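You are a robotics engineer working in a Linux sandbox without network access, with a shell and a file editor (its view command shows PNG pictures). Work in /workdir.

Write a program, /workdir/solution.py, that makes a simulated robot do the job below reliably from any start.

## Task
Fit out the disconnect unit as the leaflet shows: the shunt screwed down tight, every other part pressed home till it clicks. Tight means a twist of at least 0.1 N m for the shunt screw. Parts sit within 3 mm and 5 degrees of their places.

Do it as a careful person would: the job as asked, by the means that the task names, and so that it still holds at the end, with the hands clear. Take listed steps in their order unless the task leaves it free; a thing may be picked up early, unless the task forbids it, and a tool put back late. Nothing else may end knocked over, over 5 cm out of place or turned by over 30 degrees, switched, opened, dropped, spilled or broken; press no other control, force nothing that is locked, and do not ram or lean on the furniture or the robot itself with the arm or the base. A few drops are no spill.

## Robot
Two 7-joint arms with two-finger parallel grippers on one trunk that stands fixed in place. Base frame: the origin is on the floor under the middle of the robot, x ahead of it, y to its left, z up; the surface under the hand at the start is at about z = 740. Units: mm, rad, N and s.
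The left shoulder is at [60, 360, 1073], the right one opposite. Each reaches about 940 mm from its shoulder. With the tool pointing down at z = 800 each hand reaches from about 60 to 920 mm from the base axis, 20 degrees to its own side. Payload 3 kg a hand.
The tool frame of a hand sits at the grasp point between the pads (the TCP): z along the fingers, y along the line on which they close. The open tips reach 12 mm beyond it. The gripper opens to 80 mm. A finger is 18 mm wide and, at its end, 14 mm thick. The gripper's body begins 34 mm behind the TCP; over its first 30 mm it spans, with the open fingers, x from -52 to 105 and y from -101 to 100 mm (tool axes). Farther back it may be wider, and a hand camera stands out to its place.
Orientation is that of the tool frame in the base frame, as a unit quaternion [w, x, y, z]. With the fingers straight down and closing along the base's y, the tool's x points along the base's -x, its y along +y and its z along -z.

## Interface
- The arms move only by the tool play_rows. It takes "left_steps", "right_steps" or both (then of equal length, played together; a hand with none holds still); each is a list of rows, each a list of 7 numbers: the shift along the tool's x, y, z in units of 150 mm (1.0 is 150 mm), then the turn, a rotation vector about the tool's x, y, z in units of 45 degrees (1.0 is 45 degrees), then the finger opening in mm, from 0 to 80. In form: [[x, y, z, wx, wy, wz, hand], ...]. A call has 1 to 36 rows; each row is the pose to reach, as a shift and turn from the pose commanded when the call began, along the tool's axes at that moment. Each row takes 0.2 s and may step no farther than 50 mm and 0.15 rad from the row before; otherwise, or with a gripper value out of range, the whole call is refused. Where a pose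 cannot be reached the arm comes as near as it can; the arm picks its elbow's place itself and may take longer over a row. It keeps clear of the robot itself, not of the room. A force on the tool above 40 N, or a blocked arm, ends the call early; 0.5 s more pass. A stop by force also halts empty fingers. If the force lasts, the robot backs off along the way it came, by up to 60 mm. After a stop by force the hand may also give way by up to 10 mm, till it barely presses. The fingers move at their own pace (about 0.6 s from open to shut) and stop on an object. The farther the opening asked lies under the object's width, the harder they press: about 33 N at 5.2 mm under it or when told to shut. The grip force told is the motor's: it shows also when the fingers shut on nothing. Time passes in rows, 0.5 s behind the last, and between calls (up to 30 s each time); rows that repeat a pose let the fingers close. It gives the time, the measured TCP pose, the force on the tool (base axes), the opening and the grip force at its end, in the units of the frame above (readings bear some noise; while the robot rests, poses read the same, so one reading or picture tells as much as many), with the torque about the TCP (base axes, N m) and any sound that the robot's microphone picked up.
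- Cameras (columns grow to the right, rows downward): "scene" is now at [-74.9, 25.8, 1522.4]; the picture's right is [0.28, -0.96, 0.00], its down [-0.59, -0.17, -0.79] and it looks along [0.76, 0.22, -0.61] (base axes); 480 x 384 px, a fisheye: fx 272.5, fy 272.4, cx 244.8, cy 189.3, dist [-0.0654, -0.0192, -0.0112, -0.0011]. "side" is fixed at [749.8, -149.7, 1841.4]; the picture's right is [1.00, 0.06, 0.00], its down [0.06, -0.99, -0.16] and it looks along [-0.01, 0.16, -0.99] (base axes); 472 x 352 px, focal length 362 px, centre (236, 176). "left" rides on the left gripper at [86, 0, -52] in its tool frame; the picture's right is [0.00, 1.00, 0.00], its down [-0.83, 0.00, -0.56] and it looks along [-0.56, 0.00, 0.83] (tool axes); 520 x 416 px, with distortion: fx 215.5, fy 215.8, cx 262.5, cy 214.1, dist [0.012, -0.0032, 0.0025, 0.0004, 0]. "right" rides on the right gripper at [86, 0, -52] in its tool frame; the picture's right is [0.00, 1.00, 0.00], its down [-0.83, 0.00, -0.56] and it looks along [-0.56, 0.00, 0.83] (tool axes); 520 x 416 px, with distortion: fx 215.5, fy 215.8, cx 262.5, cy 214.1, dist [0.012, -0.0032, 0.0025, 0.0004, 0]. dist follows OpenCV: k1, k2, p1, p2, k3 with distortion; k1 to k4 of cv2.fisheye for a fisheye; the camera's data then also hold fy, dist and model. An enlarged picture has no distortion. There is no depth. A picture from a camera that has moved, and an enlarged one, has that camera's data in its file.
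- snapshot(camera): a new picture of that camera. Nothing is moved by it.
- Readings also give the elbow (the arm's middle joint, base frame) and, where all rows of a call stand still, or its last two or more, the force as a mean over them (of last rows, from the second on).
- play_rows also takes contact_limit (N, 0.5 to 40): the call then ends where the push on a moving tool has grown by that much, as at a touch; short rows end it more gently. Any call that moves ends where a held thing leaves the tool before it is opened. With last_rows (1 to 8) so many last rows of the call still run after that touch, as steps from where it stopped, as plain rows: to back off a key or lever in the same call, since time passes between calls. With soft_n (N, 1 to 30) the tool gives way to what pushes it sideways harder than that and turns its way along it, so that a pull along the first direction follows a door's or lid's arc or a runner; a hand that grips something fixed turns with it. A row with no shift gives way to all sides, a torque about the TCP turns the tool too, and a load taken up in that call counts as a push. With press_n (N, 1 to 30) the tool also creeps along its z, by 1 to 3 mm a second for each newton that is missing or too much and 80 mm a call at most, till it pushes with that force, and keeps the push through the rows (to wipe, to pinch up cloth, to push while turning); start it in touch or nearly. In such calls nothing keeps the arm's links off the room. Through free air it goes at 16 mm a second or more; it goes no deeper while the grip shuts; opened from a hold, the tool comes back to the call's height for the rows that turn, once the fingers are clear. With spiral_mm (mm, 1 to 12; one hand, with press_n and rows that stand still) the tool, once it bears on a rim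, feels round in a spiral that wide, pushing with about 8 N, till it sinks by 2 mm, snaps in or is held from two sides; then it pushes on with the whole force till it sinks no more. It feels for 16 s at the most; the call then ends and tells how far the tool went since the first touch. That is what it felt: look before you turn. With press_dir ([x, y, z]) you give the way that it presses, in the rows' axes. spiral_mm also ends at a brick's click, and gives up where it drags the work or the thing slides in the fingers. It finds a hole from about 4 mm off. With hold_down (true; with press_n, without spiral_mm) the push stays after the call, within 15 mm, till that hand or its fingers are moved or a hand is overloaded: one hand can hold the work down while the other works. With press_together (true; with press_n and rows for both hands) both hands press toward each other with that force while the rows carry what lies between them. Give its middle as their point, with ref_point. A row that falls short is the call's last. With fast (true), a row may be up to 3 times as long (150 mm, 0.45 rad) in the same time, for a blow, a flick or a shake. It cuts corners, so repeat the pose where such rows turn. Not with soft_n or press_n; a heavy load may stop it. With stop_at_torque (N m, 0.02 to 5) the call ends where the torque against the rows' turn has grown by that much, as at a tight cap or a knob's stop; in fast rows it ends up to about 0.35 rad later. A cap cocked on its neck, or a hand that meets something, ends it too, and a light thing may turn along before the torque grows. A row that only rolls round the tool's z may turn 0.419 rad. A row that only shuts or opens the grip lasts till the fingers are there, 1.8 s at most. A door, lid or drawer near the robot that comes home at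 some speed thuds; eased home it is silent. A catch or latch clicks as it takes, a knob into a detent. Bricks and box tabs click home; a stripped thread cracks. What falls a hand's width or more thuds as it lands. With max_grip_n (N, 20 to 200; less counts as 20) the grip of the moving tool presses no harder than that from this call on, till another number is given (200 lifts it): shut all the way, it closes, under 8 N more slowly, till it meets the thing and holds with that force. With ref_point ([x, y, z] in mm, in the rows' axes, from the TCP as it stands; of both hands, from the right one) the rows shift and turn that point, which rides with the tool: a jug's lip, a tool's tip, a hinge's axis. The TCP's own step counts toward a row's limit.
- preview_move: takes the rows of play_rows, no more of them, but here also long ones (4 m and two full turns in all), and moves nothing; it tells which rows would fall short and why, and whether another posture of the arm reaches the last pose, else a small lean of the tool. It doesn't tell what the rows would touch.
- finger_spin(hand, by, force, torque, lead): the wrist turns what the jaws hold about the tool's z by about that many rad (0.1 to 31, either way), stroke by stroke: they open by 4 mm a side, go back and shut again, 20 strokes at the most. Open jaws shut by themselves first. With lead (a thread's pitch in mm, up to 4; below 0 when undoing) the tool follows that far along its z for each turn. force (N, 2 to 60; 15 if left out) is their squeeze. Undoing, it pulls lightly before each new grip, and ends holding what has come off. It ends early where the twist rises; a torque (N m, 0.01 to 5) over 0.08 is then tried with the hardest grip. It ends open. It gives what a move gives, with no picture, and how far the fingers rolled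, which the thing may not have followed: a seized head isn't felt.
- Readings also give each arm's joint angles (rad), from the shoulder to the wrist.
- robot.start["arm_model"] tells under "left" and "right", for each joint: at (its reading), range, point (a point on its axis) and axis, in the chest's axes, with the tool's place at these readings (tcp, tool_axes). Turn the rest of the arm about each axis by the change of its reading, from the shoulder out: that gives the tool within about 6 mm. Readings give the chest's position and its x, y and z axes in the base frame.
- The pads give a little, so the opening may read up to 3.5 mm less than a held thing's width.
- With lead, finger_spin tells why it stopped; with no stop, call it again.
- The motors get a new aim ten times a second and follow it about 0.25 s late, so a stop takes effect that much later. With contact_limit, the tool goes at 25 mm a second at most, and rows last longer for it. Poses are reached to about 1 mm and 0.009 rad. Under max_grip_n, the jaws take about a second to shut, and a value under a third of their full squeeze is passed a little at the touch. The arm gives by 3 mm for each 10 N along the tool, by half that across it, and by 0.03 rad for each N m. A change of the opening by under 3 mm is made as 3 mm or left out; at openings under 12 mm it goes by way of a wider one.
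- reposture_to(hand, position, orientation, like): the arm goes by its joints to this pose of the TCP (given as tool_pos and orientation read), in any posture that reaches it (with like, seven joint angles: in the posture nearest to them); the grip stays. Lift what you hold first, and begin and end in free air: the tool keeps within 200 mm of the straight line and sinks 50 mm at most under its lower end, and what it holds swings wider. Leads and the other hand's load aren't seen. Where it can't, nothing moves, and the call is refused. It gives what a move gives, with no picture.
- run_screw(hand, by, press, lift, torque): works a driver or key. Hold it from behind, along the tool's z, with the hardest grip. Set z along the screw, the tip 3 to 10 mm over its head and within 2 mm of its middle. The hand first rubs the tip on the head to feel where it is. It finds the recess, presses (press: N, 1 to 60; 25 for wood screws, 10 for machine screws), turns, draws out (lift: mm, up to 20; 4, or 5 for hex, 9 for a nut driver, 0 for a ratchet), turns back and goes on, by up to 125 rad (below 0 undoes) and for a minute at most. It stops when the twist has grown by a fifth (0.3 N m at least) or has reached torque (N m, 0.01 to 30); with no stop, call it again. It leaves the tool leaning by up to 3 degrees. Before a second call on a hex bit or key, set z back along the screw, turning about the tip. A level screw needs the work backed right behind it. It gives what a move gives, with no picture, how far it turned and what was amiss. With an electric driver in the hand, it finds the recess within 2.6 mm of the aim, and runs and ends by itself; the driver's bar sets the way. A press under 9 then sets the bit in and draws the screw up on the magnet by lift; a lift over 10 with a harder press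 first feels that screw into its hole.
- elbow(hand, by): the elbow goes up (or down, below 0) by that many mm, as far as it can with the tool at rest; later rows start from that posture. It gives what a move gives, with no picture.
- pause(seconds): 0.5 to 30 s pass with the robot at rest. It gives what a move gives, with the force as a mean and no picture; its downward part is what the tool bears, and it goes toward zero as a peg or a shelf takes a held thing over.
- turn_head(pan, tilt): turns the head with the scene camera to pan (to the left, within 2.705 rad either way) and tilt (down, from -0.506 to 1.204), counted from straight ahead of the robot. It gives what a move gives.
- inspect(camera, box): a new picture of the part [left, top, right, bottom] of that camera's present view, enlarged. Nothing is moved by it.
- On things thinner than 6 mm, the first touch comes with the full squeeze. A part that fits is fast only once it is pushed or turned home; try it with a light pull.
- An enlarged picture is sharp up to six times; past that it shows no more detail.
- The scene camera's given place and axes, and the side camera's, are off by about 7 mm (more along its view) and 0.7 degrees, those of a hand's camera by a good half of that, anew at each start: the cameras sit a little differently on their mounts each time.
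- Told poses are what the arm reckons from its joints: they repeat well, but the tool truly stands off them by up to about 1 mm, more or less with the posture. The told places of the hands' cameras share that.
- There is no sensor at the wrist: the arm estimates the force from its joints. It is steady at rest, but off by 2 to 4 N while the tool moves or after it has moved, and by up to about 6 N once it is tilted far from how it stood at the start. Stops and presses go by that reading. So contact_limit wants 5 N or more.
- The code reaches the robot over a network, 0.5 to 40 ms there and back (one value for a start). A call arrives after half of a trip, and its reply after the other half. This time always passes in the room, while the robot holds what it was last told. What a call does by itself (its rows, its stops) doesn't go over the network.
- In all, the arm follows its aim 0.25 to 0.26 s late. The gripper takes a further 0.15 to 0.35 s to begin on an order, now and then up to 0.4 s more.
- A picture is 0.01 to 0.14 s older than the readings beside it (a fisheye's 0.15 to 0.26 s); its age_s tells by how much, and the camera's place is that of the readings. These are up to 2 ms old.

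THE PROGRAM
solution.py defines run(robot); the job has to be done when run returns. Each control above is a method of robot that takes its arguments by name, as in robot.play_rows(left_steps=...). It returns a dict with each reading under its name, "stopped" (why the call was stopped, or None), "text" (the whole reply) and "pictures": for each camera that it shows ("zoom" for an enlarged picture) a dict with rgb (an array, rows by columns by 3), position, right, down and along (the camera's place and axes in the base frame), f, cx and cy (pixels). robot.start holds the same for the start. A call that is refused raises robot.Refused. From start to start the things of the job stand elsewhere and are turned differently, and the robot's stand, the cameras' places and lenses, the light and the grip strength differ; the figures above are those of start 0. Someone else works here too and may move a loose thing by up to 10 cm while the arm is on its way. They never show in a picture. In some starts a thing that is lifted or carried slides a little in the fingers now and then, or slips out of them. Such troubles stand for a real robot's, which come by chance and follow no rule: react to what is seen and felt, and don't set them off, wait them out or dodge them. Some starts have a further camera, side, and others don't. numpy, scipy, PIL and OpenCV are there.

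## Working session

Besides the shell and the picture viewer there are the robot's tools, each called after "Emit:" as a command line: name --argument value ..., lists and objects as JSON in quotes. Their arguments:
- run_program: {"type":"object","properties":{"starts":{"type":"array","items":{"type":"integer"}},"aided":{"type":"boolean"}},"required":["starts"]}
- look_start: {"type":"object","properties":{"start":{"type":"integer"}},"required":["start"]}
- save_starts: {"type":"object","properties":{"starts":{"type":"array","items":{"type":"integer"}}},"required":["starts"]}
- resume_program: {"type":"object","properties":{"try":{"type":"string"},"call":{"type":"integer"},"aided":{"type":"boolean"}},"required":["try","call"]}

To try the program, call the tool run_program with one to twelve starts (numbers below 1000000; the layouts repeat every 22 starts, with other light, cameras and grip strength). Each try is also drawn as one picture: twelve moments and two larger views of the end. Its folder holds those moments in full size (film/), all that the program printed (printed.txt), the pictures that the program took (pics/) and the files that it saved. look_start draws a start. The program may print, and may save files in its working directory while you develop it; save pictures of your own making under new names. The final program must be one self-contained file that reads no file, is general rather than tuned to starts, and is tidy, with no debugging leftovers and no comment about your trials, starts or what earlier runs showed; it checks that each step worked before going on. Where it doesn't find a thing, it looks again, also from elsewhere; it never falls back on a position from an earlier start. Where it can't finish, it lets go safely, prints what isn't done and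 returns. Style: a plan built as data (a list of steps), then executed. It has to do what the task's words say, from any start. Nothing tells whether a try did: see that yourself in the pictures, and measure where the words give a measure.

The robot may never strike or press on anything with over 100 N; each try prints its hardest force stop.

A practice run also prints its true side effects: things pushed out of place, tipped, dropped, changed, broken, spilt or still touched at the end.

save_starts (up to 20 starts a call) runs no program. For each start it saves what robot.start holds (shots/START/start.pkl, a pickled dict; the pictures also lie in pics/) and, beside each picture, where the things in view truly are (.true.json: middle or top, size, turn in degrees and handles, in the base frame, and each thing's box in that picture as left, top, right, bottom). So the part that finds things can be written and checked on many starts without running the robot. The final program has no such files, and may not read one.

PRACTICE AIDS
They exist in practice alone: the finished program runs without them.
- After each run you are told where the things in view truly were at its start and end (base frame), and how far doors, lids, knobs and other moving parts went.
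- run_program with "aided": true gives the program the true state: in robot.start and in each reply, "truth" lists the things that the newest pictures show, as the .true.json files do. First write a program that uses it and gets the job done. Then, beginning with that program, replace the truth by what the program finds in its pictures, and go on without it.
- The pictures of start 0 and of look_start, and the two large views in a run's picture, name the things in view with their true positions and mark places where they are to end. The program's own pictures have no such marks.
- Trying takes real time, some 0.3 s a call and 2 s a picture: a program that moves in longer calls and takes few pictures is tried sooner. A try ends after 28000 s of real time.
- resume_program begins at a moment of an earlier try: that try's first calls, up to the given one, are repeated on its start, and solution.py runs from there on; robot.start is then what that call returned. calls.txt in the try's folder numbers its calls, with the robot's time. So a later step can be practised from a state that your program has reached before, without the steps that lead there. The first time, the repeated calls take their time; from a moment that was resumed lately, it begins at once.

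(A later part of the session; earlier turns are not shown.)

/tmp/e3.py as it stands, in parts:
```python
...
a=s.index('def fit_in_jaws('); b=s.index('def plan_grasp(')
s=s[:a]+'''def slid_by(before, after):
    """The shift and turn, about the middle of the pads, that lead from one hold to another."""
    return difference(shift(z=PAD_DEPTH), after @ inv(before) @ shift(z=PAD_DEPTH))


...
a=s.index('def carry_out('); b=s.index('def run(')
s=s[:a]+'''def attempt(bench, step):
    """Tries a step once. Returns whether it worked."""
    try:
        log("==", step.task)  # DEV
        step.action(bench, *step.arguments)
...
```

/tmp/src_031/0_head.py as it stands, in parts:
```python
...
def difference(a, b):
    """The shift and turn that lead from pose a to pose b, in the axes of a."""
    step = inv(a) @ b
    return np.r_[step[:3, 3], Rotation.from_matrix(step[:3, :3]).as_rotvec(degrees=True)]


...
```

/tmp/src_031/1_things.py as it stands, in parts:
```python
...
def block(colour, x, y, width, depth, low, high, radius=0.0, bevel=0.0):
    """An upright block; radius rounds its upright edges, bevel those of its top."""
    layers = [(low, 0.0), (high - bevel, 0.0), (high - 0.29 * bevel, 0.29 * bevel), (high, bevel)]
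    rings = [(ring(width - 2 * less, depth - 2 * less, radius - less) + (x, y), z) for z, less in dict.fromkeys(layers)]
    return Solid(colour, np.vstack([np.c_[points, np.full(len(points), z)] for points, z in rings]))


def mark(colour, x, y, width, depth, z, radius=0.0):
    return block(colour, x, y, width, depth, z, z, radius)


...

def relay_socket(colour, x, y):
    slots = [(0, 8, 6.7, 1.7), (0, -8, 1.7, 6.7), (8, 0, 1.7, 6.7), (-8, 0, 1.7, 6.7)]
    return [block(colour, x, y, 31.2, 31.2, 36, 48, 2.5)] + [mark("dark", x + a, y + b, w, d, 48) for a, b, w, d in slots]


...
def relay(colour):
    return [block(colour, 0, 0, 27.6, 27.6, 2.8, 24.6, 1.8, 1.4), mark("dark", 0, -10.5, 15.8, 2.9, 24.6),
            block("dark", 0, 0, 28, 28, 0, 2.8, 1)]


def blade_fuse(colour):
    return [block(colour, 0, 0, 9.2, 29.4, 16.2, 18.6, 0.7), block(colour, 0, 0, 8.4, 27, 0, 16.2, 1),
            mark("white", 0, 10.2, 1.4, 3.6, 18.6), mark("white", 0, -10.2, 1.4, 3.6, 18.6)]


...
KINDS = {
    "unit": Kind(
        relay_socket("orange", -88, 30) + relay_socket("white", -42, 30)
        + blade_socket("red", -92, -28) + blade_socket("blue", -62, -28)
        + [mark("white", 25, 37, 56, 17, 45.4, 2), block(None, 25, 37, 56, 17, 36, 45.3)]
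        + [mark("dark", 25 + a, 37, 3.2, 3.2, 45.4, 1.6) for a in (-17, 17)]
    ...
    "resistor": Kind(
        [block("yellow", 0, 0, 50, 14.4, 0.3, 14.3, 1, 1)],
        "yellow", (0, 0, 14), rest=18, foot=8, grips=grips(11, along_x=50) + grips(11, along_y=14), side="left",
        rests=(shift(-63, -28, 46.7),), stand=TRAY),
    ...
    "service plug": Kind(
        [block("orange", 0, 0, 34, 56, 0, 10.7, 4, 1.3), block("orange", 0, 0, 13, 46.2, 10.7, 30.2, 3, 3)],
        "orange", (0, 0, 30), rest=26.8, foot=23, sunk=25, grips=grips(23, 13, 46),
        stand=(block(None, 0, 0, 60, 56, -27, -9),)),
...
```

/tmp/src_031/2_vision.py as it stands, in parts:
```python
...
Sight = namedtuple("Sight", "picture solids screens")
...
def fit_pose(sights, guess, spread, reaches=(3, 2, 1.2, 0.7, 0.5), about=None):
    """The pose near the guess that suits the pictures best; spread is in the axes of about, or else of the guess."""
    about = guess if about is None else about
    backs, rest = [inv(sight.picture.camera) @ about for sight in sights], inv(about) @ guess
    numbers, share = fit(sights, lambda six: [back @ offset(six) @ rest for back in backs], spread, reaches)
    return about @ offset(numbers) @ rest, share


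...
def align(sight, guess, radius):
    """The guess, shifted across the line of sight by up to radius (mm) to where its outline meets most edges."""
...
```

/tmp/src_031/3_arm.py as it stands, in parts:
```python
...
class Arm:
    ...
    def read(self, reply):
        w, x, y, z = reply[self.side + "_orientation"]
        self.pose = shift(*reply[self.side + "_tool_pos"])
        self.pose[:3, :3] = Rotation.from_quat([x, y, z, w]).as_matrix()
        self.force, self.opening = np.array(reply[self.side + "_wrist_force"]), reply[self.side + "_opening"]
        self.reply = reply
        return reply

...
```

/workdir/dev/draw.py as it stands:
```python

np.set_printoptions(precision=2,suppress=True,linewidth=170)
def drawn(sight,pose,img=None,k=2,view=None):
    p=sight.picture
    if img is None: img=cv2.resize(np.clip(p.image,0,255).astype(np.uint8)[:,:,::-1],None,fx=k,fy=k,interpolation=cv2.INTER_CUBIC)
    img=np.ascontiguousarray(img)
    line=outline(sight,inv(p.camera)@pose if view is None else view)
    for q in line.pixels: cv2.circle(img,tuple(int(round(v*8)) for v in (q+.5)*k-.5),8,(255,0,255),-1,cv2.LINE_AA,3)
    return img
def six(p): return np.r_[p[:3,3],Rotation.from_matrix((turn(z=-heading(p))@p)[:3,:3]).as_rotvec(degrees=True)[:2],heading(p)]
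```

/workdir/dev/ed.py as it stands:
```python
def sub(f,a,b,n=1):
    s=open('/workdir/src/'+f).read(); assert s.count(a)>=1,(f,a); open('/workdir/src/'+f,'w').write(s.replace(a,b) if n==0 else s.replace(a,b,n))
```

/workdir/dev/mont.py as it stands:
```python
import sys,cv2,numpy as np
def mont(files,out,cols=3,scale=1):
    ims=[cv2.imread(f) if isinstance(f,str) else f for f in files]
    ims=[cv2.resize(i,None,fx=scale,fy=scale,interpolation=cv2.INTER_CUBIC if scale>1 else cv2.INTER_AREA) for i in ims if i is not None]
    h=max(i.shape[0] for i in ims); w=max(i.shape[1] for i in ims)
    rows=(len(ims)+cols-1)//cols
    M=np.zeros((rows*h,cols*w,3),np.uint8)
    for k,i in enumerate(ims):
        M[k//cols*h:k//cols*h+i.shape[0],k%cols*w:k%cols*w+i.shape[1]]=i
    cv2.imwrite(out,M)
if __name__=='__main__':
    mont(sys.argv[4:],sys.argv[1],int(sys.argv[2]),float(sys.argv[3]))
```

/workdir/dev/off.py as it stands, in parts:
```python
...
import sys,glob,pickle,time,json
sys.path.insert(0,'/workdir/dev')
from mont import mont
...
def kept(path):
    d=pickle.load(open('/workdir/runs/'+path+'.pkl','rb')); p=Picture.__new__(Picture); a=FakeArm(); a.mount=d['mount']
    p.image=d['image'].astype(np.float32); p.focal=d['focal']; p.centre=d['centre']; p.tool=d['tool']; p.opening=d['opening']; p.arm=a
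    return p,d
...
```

Emit:
resume_program --try "031_start202" --call 54

```text
start 202: the program ran to its end; ended at 335 s after 188 calls; force stops 0; side effects: du driver power is still touched; picture: runs/032_start202/film.png
truly, at the start (base frame, mm): copper shunt middle [887.0, -227.0, 750.0], turned -101.0 degrees; shunt screw middle [767.0, -332.0, 762.0], turned -86.0 degrees; shunt screw middle [769.0, -362.0, 762.0], turned -86.0 degrees; cartridge fuse middle [763.0, -270.0, 771.0], turned -86.0 degrees; precharge resistor middle [688.0, 152.0, 761.0], turned -94.0 degrees; precharge relay middle [701.0, 337.0, 765.0], turned -94.0 degrees; heater relay middle [698.0, 287.0, 765.0], turned -94.0 degrees; large blade fuse middle [694.0, 240.0, 763.0], turned -94.0 degrees; large blade fuse middle [692.0, 206.0, 763.0], turned -94.0 degrees; clear cover middle [851.0, 300.0, 776.0], turned -88.0 degrees; service plug middle [772.0, -408.0, 771.0], turned -86.0 degrees; relay holder middle [694.0, 240.0, 749.0], turned -94.0 degrees
truly, at the end (base frame, mm): copper shunt middle [887.0, -227.0, 750.0], turned -101.0 degrees; shunt screw middle [767.0, -332.0, 762.0], turned -131.0 degrees; shunt screw middle [769.0, -362.0, 762.0], turned -86.0 degrees; cartridge fuse middle [764.0, -270.0, 771.0], turned -86.0 degrees; precharge resistor middle [687.0, 151.0, 761.0], turned -94.0 degrees; precharge relay middle [702.0, 337.0, 765.0], turned -94.0 degrees; heater relay middle [698.0, 287.0, 765.0], turned -94.0 degrees; large blade fuse middle [694.0, 239.0, 763.0], turned -94.0 degrees; large blade fuse middle [691.0, 206.0, 763.0], turned -94.0 degrees; clear cover middle [851.0, 300.0, 776.0], turned -88.0 degrees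; service plug middle [772.0, -408.0, 771.0], turned -87.0 degrees; electric cross screwdriver middle [650.0, -100.0, 976.0], turned 90.0 degrees; way bar (green end pushed in: it drives in; red: o middle [655.0, -100.0, 926.0], slid to 5.0 (shut -5.0, open 5.0); electric cross screwdriver shaft middle [650.0, -100.0, 873.0], turned to 0.0 degrees (shut 0.0, open 360.0); relay holder middle [694.0, 239.0, 749.0], turned -94.0 degrees; fuse holder middle [767.0, -332.0, 755.0], turned -86.0 degrees
truly, parts that move: way bar (green end pushed in: it drives in; red: o slides from -5 (shut) to 5 (open) mm: 5 at the start, 5 to 5 on the way, 5 at the end; electric cross screwdriver shaft turns from 0 (shut) to 360 (open) degrees: -0 at the start, -0 to -0 on the way, 0 at the end
```

```bash
cd /workdir/runs/032_start202 && python3 ../../dev/mont.py ../../view/a.png 4 0.8 screw1_0.png screw1_1.png serviceplug_0.png serviceplug_1.png resistor_0.png resistor_1.png orangerelay_0.png orangerelay_1.png bluefuse_0.png bluefuse_1.png driver_0.png driver_1.png
```

```text
(no output)
```

View /workdir/view/a.png

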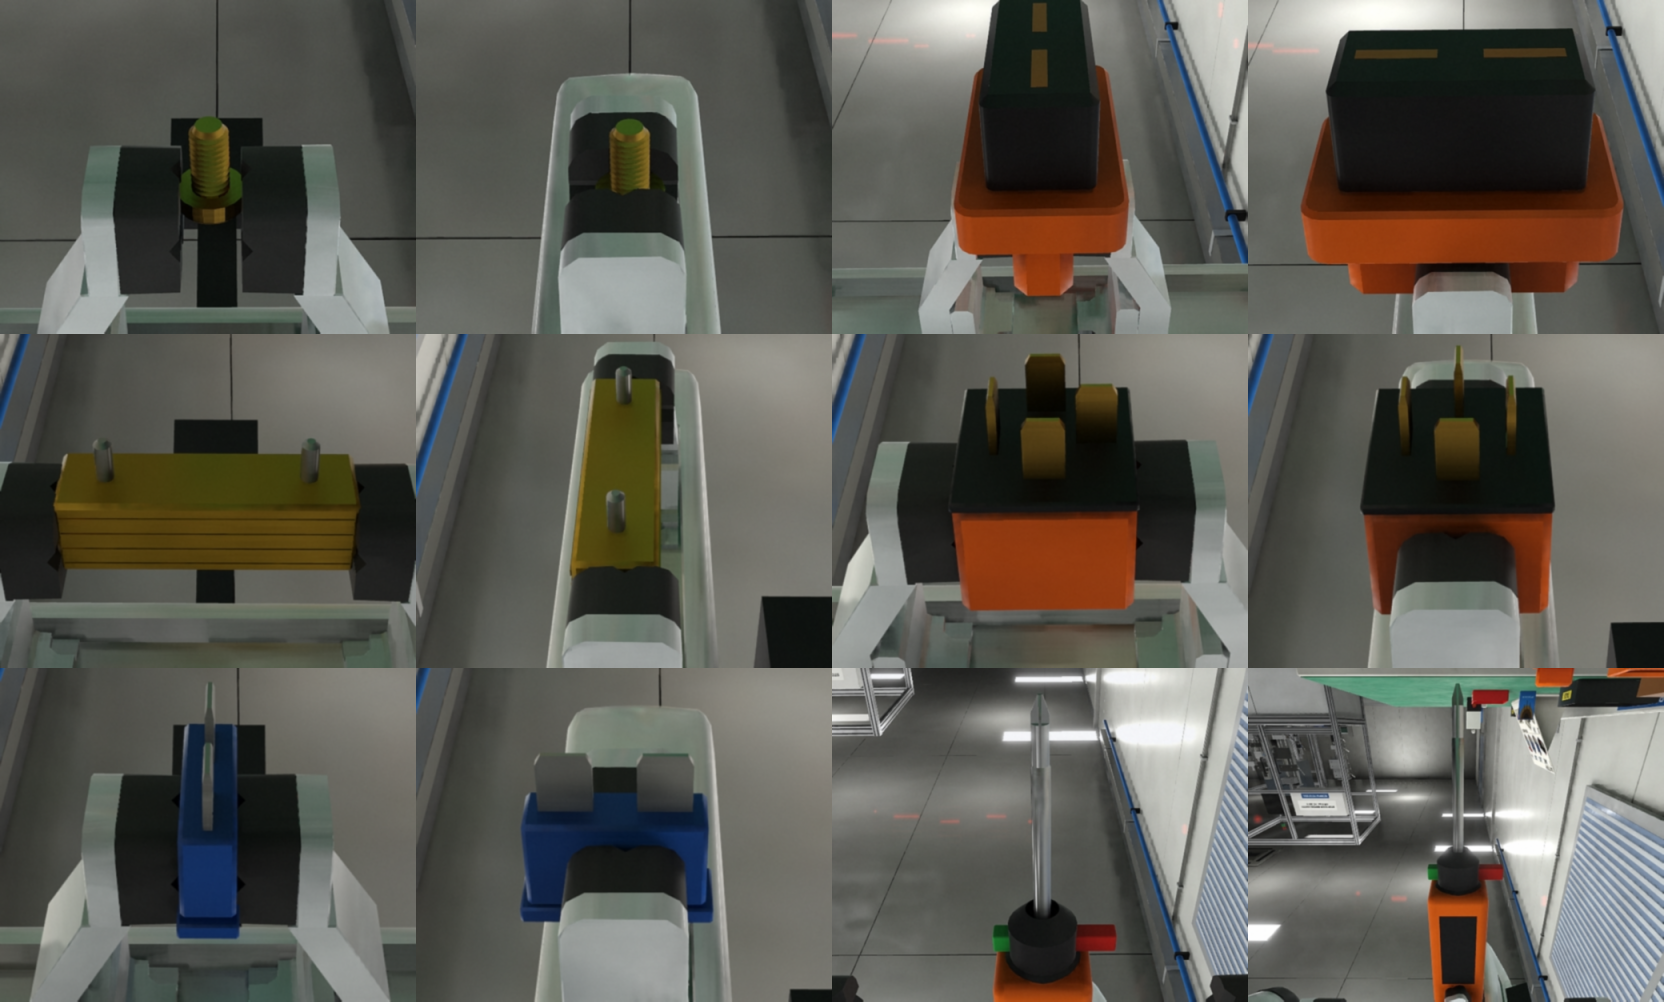

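```bash
cd /workdir
cp -r /tmp/src_031 dev/src_031; cat > /tmp/e4.py <<'E'
import sys; sys.path.insert(0,'/workdir/dev')
from ed import sub
sub('1_things.py','''def relay_socket(colour, x, y):
    slots = [(0, 8, 6.7, 1.7), (0, -8, 1.7, 6.7), (8, 0, 1.7, 6.7), (-8, 0, 1.7, 6.7)]
    return [block(colour, x, y, 31.2, 31.2, 36, 48, 2.5)] + [mark("dark", x + a, y + b, w, d, 48) for a, b, w, d in slots]
''','''RELAY_BLADES = [(0, 8, 6.3, 0.8), (0, -8, 0.8, 6.3), (8, 0, 0.8, 6.3), (-8, 0, 0.8, 6.3)]


def relay_socket(colour, x, y):
    return [block(colour, x, y, 31.2, 31.2, 36, 48, 2.5)] + [
        mark("dark", x + a, y + b, max(width + 0.4, 1.7), max(depth + 0.4, 1.7), 48) for a, b, width, depth in RELAY_BLADES]
''')
sub('1_things.py','''            block("dark", 0, 0, 28, 28, 0, 2.8, 1)]
''','''            block("dark", 0, 0, 28, 28, 0, 2.8, 1)] + [block("metal", *blade, -11, 0) for blade in RELAY_BLADES]
''')
sub('1_things.py','''mark("white", 0, -10.2, 1.4, 3.6, 18.6)]
''','''mark("white", 0, -10.2, 1.4, 3.6, 18.6),
            block("metal", 0, 7.3, 0.8, 8, -10, 0), block("metal", 0, -7.3, 0.8, 8, -10, 0)]
''')
sub('1_things.py','''        [block("yellow", 0, 0, 50, 14.4, 0.3, 14.3, 1, 1)],
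''','''        [block("yellow", 0, 0, 50, 14.4, 0.3, 14.3, 1, 1)] + [block("metal", a, 0, 3, 3, -8, 0.3, 1.5) for a in (-17, 17)],
''')
sub('1_things.py','''block("orange", 0, 0, 13, 46.2, 10.7, 30.2, 3, 3)],
''','''block("orange", 0, 0, 13, 46.2, 10.7, 30.2, 3, 3),
         block("dark", 0, 0, 23, 45, -21.5, 0, 2)],
''')
E
python3 /tmp/e4.py; cat > /tmp/c.py <<'E'
exec(open('/workdir/dev/off.py').read())
ims=[]
for n,name in (('serviceplug','service plug'),('resistor','resistor'),('orangerelay','orange relay'),('bluefuse','blue fuse')):
    for k in (0,1):
        p,d=kept('032_start202/%s_%d'%(n,k)); s=Sight(p,KINDS[name].solids,d['screens'])
        q,sh=fit_pose([s],align(s,d['pose'],5),[3,3,3,2,2,2]); print(n,k,(q-d['pose'])[:3,3],difference(d['pose'],q)[3:],round(sh,2)); ims.append(drawn(s,q,k=1.5))
mont(ims,'/workdir/view/a.png',4,.6)
E
python3 /tmp/c.py
```

```text
serviceplug 0 [-0.13 -0.65 -0.14] [-0.42  1.93  0.11] 0.69
serviceplug 1 [0.69 1.47 1.39] [ 0.04 -5.09  1.13] 0.5
resistor 0 [0.27 1.32 2.12] [-1.07  0.49  0.16] 0.92
resistor 1 [1.39 1.29 1.74] [-4.19  0.88  0.28] 0.89
orangerelay 0 [-0.57  0.29 -0.5 ] [ 0.39 -2.42  0.21] 0.88
orangerelay 1 [-0.    0.66 -0.19] [-2.7  -1.44 -0.37] 0.85
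bluefuse 0 [0.14 0.86 0.01] [-0.14  0.77  0.47] 0.86
bluefuse 1 [ 1.08 -0.86 -0.48] [ 0.28 -0.6  -0.06] 0.95
```

View /workdir/view/a.png

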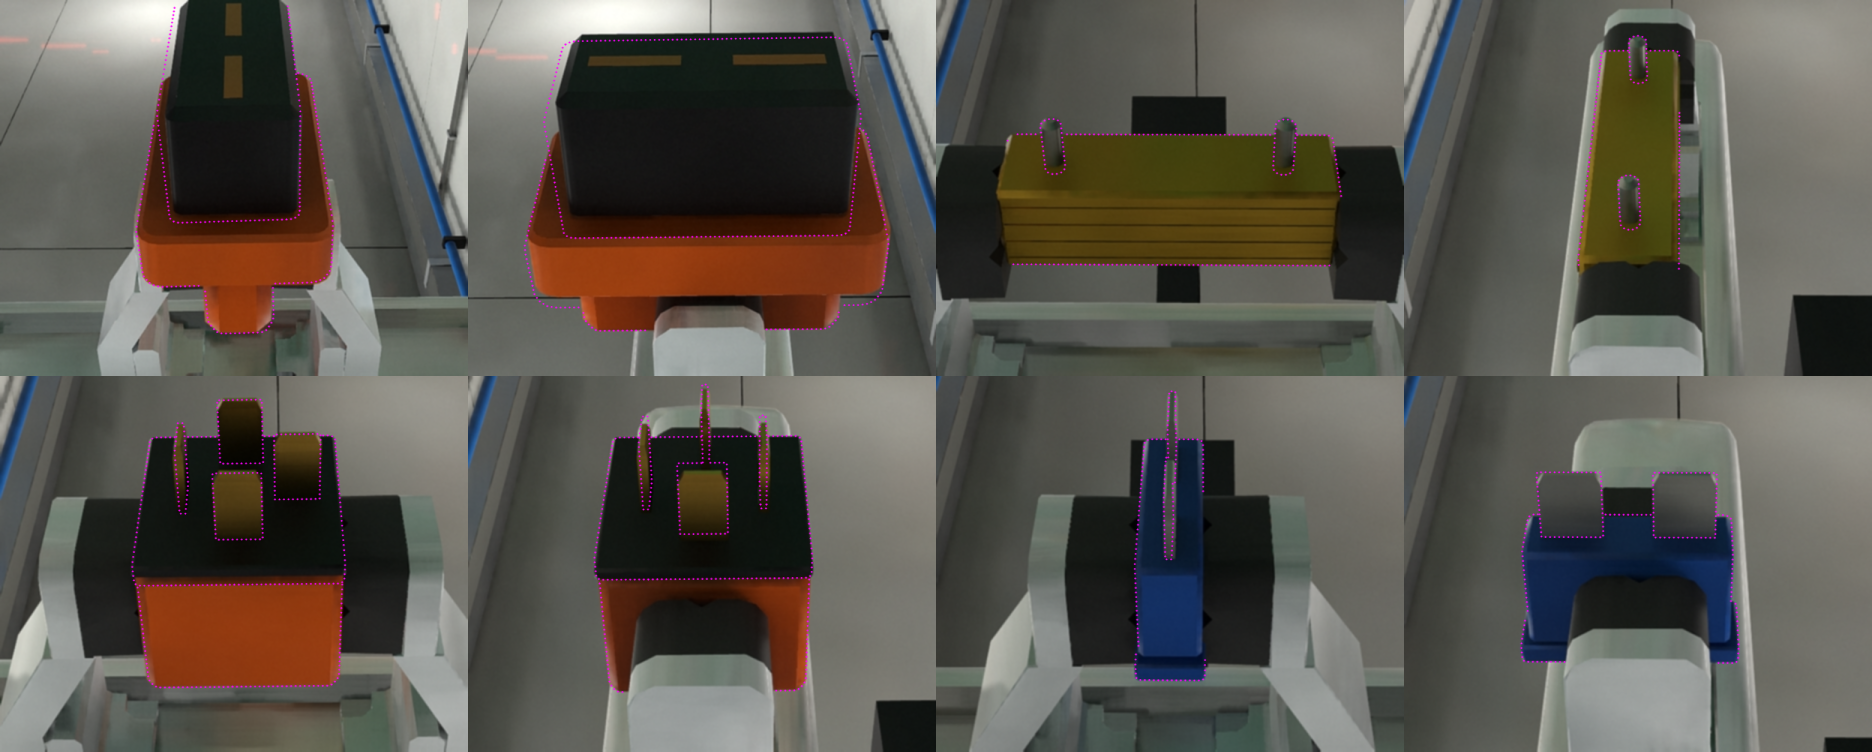

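```bash
cd /workdir && ls && ls src dev && wc -l src/*.py && cat build.sh
```

```text
__pycache__
build.sh
dev
pics
runs
shots
solution.py
src
start0
view
dev:
draw.py
ed.py
fit0.py
g_fing.py
g_parts.py
g_unit.py
g_unit2.py
h.py
lay.py
lib0.py
mont.py
mounts.pkl
mounts2.pkl
o1.py
o10.py
o11.py
o12.py
o13.py
o14.py
o15.py
o16.py
o17.py
o18.py
o19.py
o2.py
o20.py
o21.py
o22.py
o23.py
o24.py
o25.py
o26.py
o27.py
o28.py
o29.py
o3.py
o30.py
o31.py
o4.py
o4b.py
o5.py
o6.py
o7.py
o8.py
o9.py
off.py
ortho.py
plot.py
rs.sh
screws.pkl
snap.py
src_031
summ.py
t1.py
t2.py
t3.py
t4.py
t5.py
t6.py
t_gather.py
tr.sh
unit.pkl
unit2.pkl

src:
0_head.py
1_things.py
2_vision.py
3_arm.py
4_bench.py
5_steps.py
6_driver.py
7_plan.py
   75 src/0_head.py
  189 src/1_things.py
  261 src/2_vision.py
  168 src/3_arm.py
  270 src/4_bench.py
  295 src/5_steps.py
  107 src/6_driver.py
  103 src/7_plan.py
 1468 total
#!/bin/bash
cd /workdir; cat src/[0-9]*.py > solution.py
for f in "$@"; do cat dev/$f.py >> solution.py; done
python3 -m py_compile solution.py && wc -l solution.py
```

```bash
cd /workdir && cat src/0_head.py src/1_things.py
```

```text
"""Fits out the disconnect unit as its leaflet shows.

Things are found by fitting their outlines to the hand cameras' pictures. The job is the list PLAN at the end.
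Units: mm, degrees, N. A pose is a 4 x 4 matrix.
"""
import contextlib
import copy
import functools
import itertools
import re
from collections import namedtuple
from dataclasses import dataclass

import cv2
import numpy as np
from numpy.linalg import inv, norm
from scipy.optimize import least_squares
from scipy.spatial.transform import Rotation


class Trouble(Exception):
    """A step cannot be finished."""


# ---------------------------------------------------------------- poses

def shift(x=0.0, y=0.0, z=0.0):
    pose = np.eye(4)
    pose[:3, 3] = x, y, z
    return pose


def turn(x=0.0, y=0.0, z=0.0):
    """The turn by this rotation vector."""
    pose = np.eye(4)
    pose[:3, :3] = cv2.Rodrigues(np.radians([x, y, z], dtype=float))[0]
    return pose


def offset(six):
    return shift(*six[:3]) @ turn(*six[3:6])


def difference(a, b):
    """The shift and turn that lead from pose a to pose b, in the axes of a."""
    step = inv(a) @ b
    return np.r_[step[:3, 3], Rotation.from_matrix(step[:3, :3]).as_rotvec(degrees=True)]


def carry(pose, points):
    return np.asarray(points, float) @ pose[:3, :3].T + pose[:3, 3]


def raised(pose, by):
    return shift(z=by) @ pose


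def distance(a, b):
    return norm(a[:3, 3] - b[:3, 3])


def heading(pose):
    """How far the pose's y axis is turned about the vertical."""
    return np.degrees(np.arctan2(-pose[0, 1], pose[1, 1]))


def wrap(angle, middle=0.0):
    return (angle - middle + 180) % 360 - 180 + middle


def pointing(yaw, tilt):
    """Fingers down, turned by yaw, then tilted about their closing line so that the camera rises."""
    return turn(z=yaw) @ turn(y=180 + tilt)


# ---------------------------------------------------------------- what the things look like

# How a colour differs from its surroundings, in red, green and blue. Metal may differ in any way.
TINTS = {"dark": (-1, -1, -1), "white": (1, 1, 1), "orange": (1, -0.2, -0.8), "red": (1, -1, 0), "blue": (-1, 0, 1),
         "yellow": (0.5, 0.5, -1), "copper": (1, -0.8, -0.2), "brown": (1, -1, -0.3), "window": (-1, 0.2, 0.8),
         "metal": (0, 0, 0)}
# The least and greatest hue (degrees) and saturation that a colour may show.
HUES = {"orange": (8, 44, 0.5, 1), "red": (-25, 12, 0.45, 1), "blue": (195, 245, 0.4, 1),
        "yellow": (28, 68, 0.35, 1), "copper": (2, 42, 0.3, 1), "brown": (2, 50, 0.25, 1),
        "white": (-60, 300, 0, 0.25)}

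# A convex piece of a thing. One with no colour only hides other pieces and is in the hand's way.
Solid = namedtuple("Solid", "colour corners round", defaults=[False])


def ring(width, depth, radius):
    if not radius:
        return np.array([[width, depth], [-width, depth], [-width, -depth], [width, -depth]]) / 2
    angles = (np.arange(4)[:, None] + np.linspace(0, 1, 5)).ravel() * np.pi / 2
    signs = np.repeat([[1, 1], [-1, 1], [-1, -1], [1, -1]], 5, axis=0)
    return signs * (np.array([width, depth]) / 2 - 0.999 * radius) + 0.999 * radius * np.c_[np.cos(angles), np.sin(angles)]


def block(colour, x, y, width, depth, low, high, radius=0.0, bevel=0.0):
    """An upright block; radius rounds its upright edges, bevel those of its top."""
    layers = [(low, 0.0), (high - bevel, 0.0), (high - 0.29 * bevel, 0.29 * bevel), (high, bevel)]
    rings = [(ring(width - 2 * less, depth - 2 * less, radius - less) + (x, y), z) for z, less in dict.fromkeys(layers)]
    return Solid(colour, np.vstack([np.c_[points, np.full(len(points), z)] for points, z in rings]))


def mark(colour, x, y, width, depth, z, radius=0.0):
    return block(colour, x, y, width, depth, z, z, radius)


def roll(colour, start, end, diameter, bevel=0.0):
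    """A cylinder along x; bevel rounds the rim at its end."""
    corners = block(colour, 0, 0, diameter, diameter, 0, abs(end - start), diameter / 2, bevel).corners[:, [2, 0, 1]]
    return Solid(colour, corners * [np.sign(end - start), 1, 1] + [start, 0, 0], True)


def lathed(colour, *profile):
    """An upright round solid, from pairs of height and diameter."""
    return Solid(colour, np.vstack([block(colour, 0, 0, width, width, z, z, width / 2).corners for z, width in profile]))


RELAY_BLADES = [(0, 8, 6.3, 0.8), (0, -8, 0.8, 6.3), (8, 0, 0.8, 6.3), (-8, 0, 0.8, 6.3)]


def relay_socket(colour, x, y):
    return [block(colour, x, y, 31.2, 31.2, 36, 48, 2.5)] + [
        mark("dark", x + a, y + b, max(width + 0.4, 1.7), max(depth + 0.4, 1.7), 48) for a, b, width, depth in RELAY_BLADES]


def blade_socket(colour, x, y):
    return [block(colour, x, y, 13.3, 34.2, 36, 47, 2)] + [mark("dark", x, y + b, 1.7, 8.5, 47) for b in (-7.3, 7.3)]


def relay(colour):
    return [block(colour, 0, 0, 27.6, 27.6, 2.8, 24.6, 1.8, 1.4), mark("dark", 0, -10.5, 15.8, 2.9, 24.6),
            block("dark", 0, 0, 28, 28, 0, 2.8, 1)] + [block("metal", *blade, -11, 0) for blade in RELAY_BLADES]


def blade_fuse(colour):
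    return [block(colour, 0, 0, 9.2, 29.4, 16.2, 18.6, 0.7), block(colour, 0, 0, 8.4, 27, 0, 16.2, 1),
            mark("white", 0, 10.2, 1.4, 3.6, 18.6), mark("white", 0, -10.2, 1.4, 3.6, 18.6),
            block("metal", 0, 7.3, 0.8, 8, -10, 0), block("metal", 0, -7.3, 0.8, 8, -10, 0)]


# Where the jaws may take a thing: the hand's yaw, the width between the jaws, and the middle of the pads.
Grip = namedtuple("Grip", "yaw width point")


def grips(height, along_x=None, along_y=None, x=0.0):
    """The grips that close along a thing's x and y, given its widths there; the narrower one comes first."""
    both = [Grip(yaw, width, (x, 0, height)) for yaw, width in ((90, along_x), (0, along_y)) if width]
    return tuple(sorted(both, key=lambda grip: grip.width))


@dataclass
class Kind:
    """A kind of thing. Its frame has z up, with the origin under its middle, on the face that it rests on."""
    solids: list
    colour: str             # a colour that it shows ...
    spot: tuple             # ... at this point
    rest: float = 0.0       # height of the origin over the bench, where it is laid out
    symmetry: int = 180     # the least turn about z after which it looks the same
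    foot: float = 0.0       # how far its pins reach under the origin
    sunk: float = 14.0      # how far it has to rise to come clear of what it is laid out on
    skirt: float = 0.0      # how far it comes down round what it covers
    grips: tuple = ()       # the better ones first
    side: str = "right"     # the hand that takes it
    rolls: tuple = (0,)     # turns about its x after which it looks the same
    rests: tuple = ()       # its poses on the unit at which it can be put aside
    wobble: float = 0.4     # how far it may lean toward one pad
    shiny: bool = False     # whether only its hue tells it from what is around it
    clear: bool = False     # whether it can be seen through
    bulky: bool = False     # whether it fills the view of the hand that holds it
    stand: tuple = ()       # the solids of what it is laid out on
    base: str = ""          # the thing that it stands in, and by which it is found


TRAY = (block(None, 0, 0, 70, 56, -18, 0),)
KINDS = {
    "unit": Kind(
        relay_socket("orange", -88, 30) + relay_socket("white", -42, 30)
        + blade_socket("red", -92, -28) + blade_socket("blue", -62, -28)
        + [mark("white", 25, 37, 56, 17, 45.4, 2), block(None, 25, 37, 56, 17, 36, 45.3)]
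        + [mark("dark", 25 + a, 37, 3.2, 3.2, 45.4, 1.6) for a in (-17, 17)]
        + [block("white", 5, -37, 80.2, 26.2, 36, 51.3, 2), block("orange", 84, 0, 32.1, 54.1, 36, 75.3, 3),
           block("white", 10, 0, 62, 21.8, 36, 40.6, 1), block(None, 0, 0, 226, 116, 6, 36),
           block(None, 0, 0, 276, 140, 0, 6), block(None, 0, 0, 268, 24, 6, 32)]
        + [block(None, 10 + a, 0, 16, 22, 40.6, 57) for a in (-23, 23)],
        "blue", (-62, -28, 47), symmetry=360),
    "shunt": Kind(
        [block("copper", 0, 0, 71.9, 17.9, 0, 6.6, 0.5), block("dark", 0, 0, 18, 17.6, 6.6, 18.4)]
        + [block("copper", a, 0, 4, 17.9, 6.6, 18.6, 0.3) for a in (-11, 11)],
        "copper", (18, 0, 6.6), grips=grips(17, along_x=26) + grips(15, along_y=18)
        + tuple(Grip(yaw, 32, (0, 0, 18)) for yaw in (55, 125, 40, 140, 70, 110, 25, 155))),
    "screw": Kind(
        [lathed("yellow", (0, 10.7), (2.9, 10.7), (3.8, 9.6), (4.2, 7.4)), lathed("yellow", (0, 5.9), (-10.7, 5.9), (-12, 3.4))],
        "yellow", (0, 0, 4), rest=26, symmetry=1, foot=12, grips=grips(4.5, along_y=11), wobble=3, shiny=True,
        stand=(block(None, 0, 0, 60, 60, -26, -8),)),
    "cartridge fuse": Kind(
        [roll("dark", -3.7, 3.7, 13.5)] + [roll("white", 3.7 * way, 14.9 * way, 13.4) for way in (1, -1)]
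        + [roll("metal", 14.9 * way, 25.5 * way, 14, 1.1) for way in (1, -1)],
        "white", (9, 0, 7), rest=31, foot=7, grips=grips(3, along_y=14), rolls=(0, -8, 8, -16, 16),
        stand=(block(None, 0, 0, 80, 56, -31, -13), block(None, -18, 0, 7, 26, -13, -1), block(None, 18, 0, 7, 26, -13, -1))),
    "resistor": Kind(
        [block("yellow", 0, 0, 50, 14.4, 0.3, 14.3, 1, 1)] + [block("metal", a, 0, 3, 3, -8, 0.3, 1.5) for a in (-17, 17)],
        "yellow", (0, 0, 14), rest=18, foot=8, grips=grips(11, along_x=50) + grips(11, along_y=14), side="left",
        rests=(shift(-63, -28, 46.7),), stand=TRAY),
    "white relay": Kind(relay("white"), "white", (10, 0, 24.6), rest=18, symmetry=360, foot=11,
                        grips=grips(16, 28, 28), side="left", stand=TRAY),
    "orange relay": Kind(relay("orange"), "orange", (10, 0, 24.6), rest=18, symmetry=360, foot=11,
                         grips=grips(16, 28, 28), side="left", stand=TRAY),
    "blue fuse": Kind(blade_fuse("blue"), "blue", (0, 0, 18.6), rest=18, foot=10,
                      grips=grips(13, 9, 29), side="left", stand=TRAY),
    "red fuse": Kind(blade_fuse("red"), "red", (0, 0, 18.6), rest=18, foot=10,
                     grips=grips(13, 9, 29), side="left", stand=TRAY),
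    "cover": Kind(
        [block("dark", -4.3, 0, 55.2, 13.6, 48.6, 70, 3, 3), mark("orange", 84, 0, 40.6, 62.6, 48.5, 2),
         mark("window", 84, 0, 25.4, 47.4, 48.3, 1), mark("yellow", -70.4, -48, 60.2, 12.2, 48.8),
         block(None, 0, 0, 230, 120, 0, 48)],
        "yellow", (-70, -48, 49), symmetry=360, grips=grips(62, 56, 14, x=-4.3)
        + tuple(Grip(yaw, 57, (-4.3, 0, 62)) for yaw in (78, 102, 66, 114)), side="left", skirt=46, clear=True, bulky=True),
    "service plug": Kind(
        [block("orange", 0, 0, 34, 56, 0, 10.7, 4, 1.3), block("orange", 0, 0, 13, 46.2, 10.7, 30.2, 3, 3),
         block("dark", 0, 0, 23, 45, -21.5, 0, 2)],
        "orange", (0, 0, 30), rest=26.8, foot=23, sunk=25, grips=grips(23, 13, 46),
        stand=(block(None, 0, 0, 60, 56, -27, -9),)),
    "driver": Kind(
        [block("orange", 0, 0, 42, 42, 116.9, 219.5, 6.7, 6), mark("dark", 0, 0, 9.9, 2.2, 219.5),
         mark("dark", 0, 0, 2.2, 9.9, 219.5), block(None, 0, 0, 32, 32, 88, 116.7), block(None, 0, 0, 10, 74, 97, 107),
         block(None, 0, 0, 6.4, 6.4, 0, 88)],
        "orange", (0, 0, 219), rest=6, sunk=66, base="block", bulky=True,
        grips=grips(203, along_x=42) + tuple(Grip(yaw, 54, (0, 0, 203)) for yaw in (76, 104, 62, 118))),
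    "block": Kind(
        [block("brown", 0, 0, 105, 70, 0, 70), mark("dark", 0, 0, 9, 9, 70, 4.5)], "brown", (25, 0, 70)),
}


def kind_of(name):
    return KINDS[name.rstrip(" 12")]


def hand_boxes(opening):
    """Five steps of each finger, then the body, its knob, the wrist and the camera, as opposite corners in the tool frame."""
    finger = np.array([[[-9, 0, -6], [9, 14.4, 10.5]], [[-9, 8, -10], [9, 16.4, -6]], [[-9.5, 10, -15], [9.5, 19, -10]],
                       [[-10, 12, -21], [10, 22.5, -15]], [[-11, 14, -34], [11, 29, -21]]])
    finger[:, :, 1] += opening / 2
    return np.vstack([finger, np.sort(finger * [1, -1, 1], axis=1),
                      [[[-26, -102, -48], [26, 102, -34]], [[-32, -102, -100], [32, 102, -48]],
                       [[-52, -15, -68], [-26, 15, -34]], [[-60, -60, -270], [60, 60, -100]],
                       [[26, -16, -80], [105, 16, -34]]]])


def finger_solids(opening):
    """The pads and their backings, as the hand's camera sees them."""
    pad = block("dark", 0, 4.55, 18, 8.9, -5.15, 9.3).corners
    backing = block("white", 9, 11.55, 0, 5, -6.1, 9.45).corners
    return [Solid(colour, (corners + [0, opening / 2, 0]) * [1, sign, 1])
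            for sign in (1, -1) for colour, corners in (("dark", pad), ("white", backing))]


def boxes_of(solids, axes=np.eye(3)):
    """How far each solid reaches along the axes, either way."""
    return np.array([[along.min(0), along.max(0)] for along in (solid.corners @ axes.T for solid in solids)])
```

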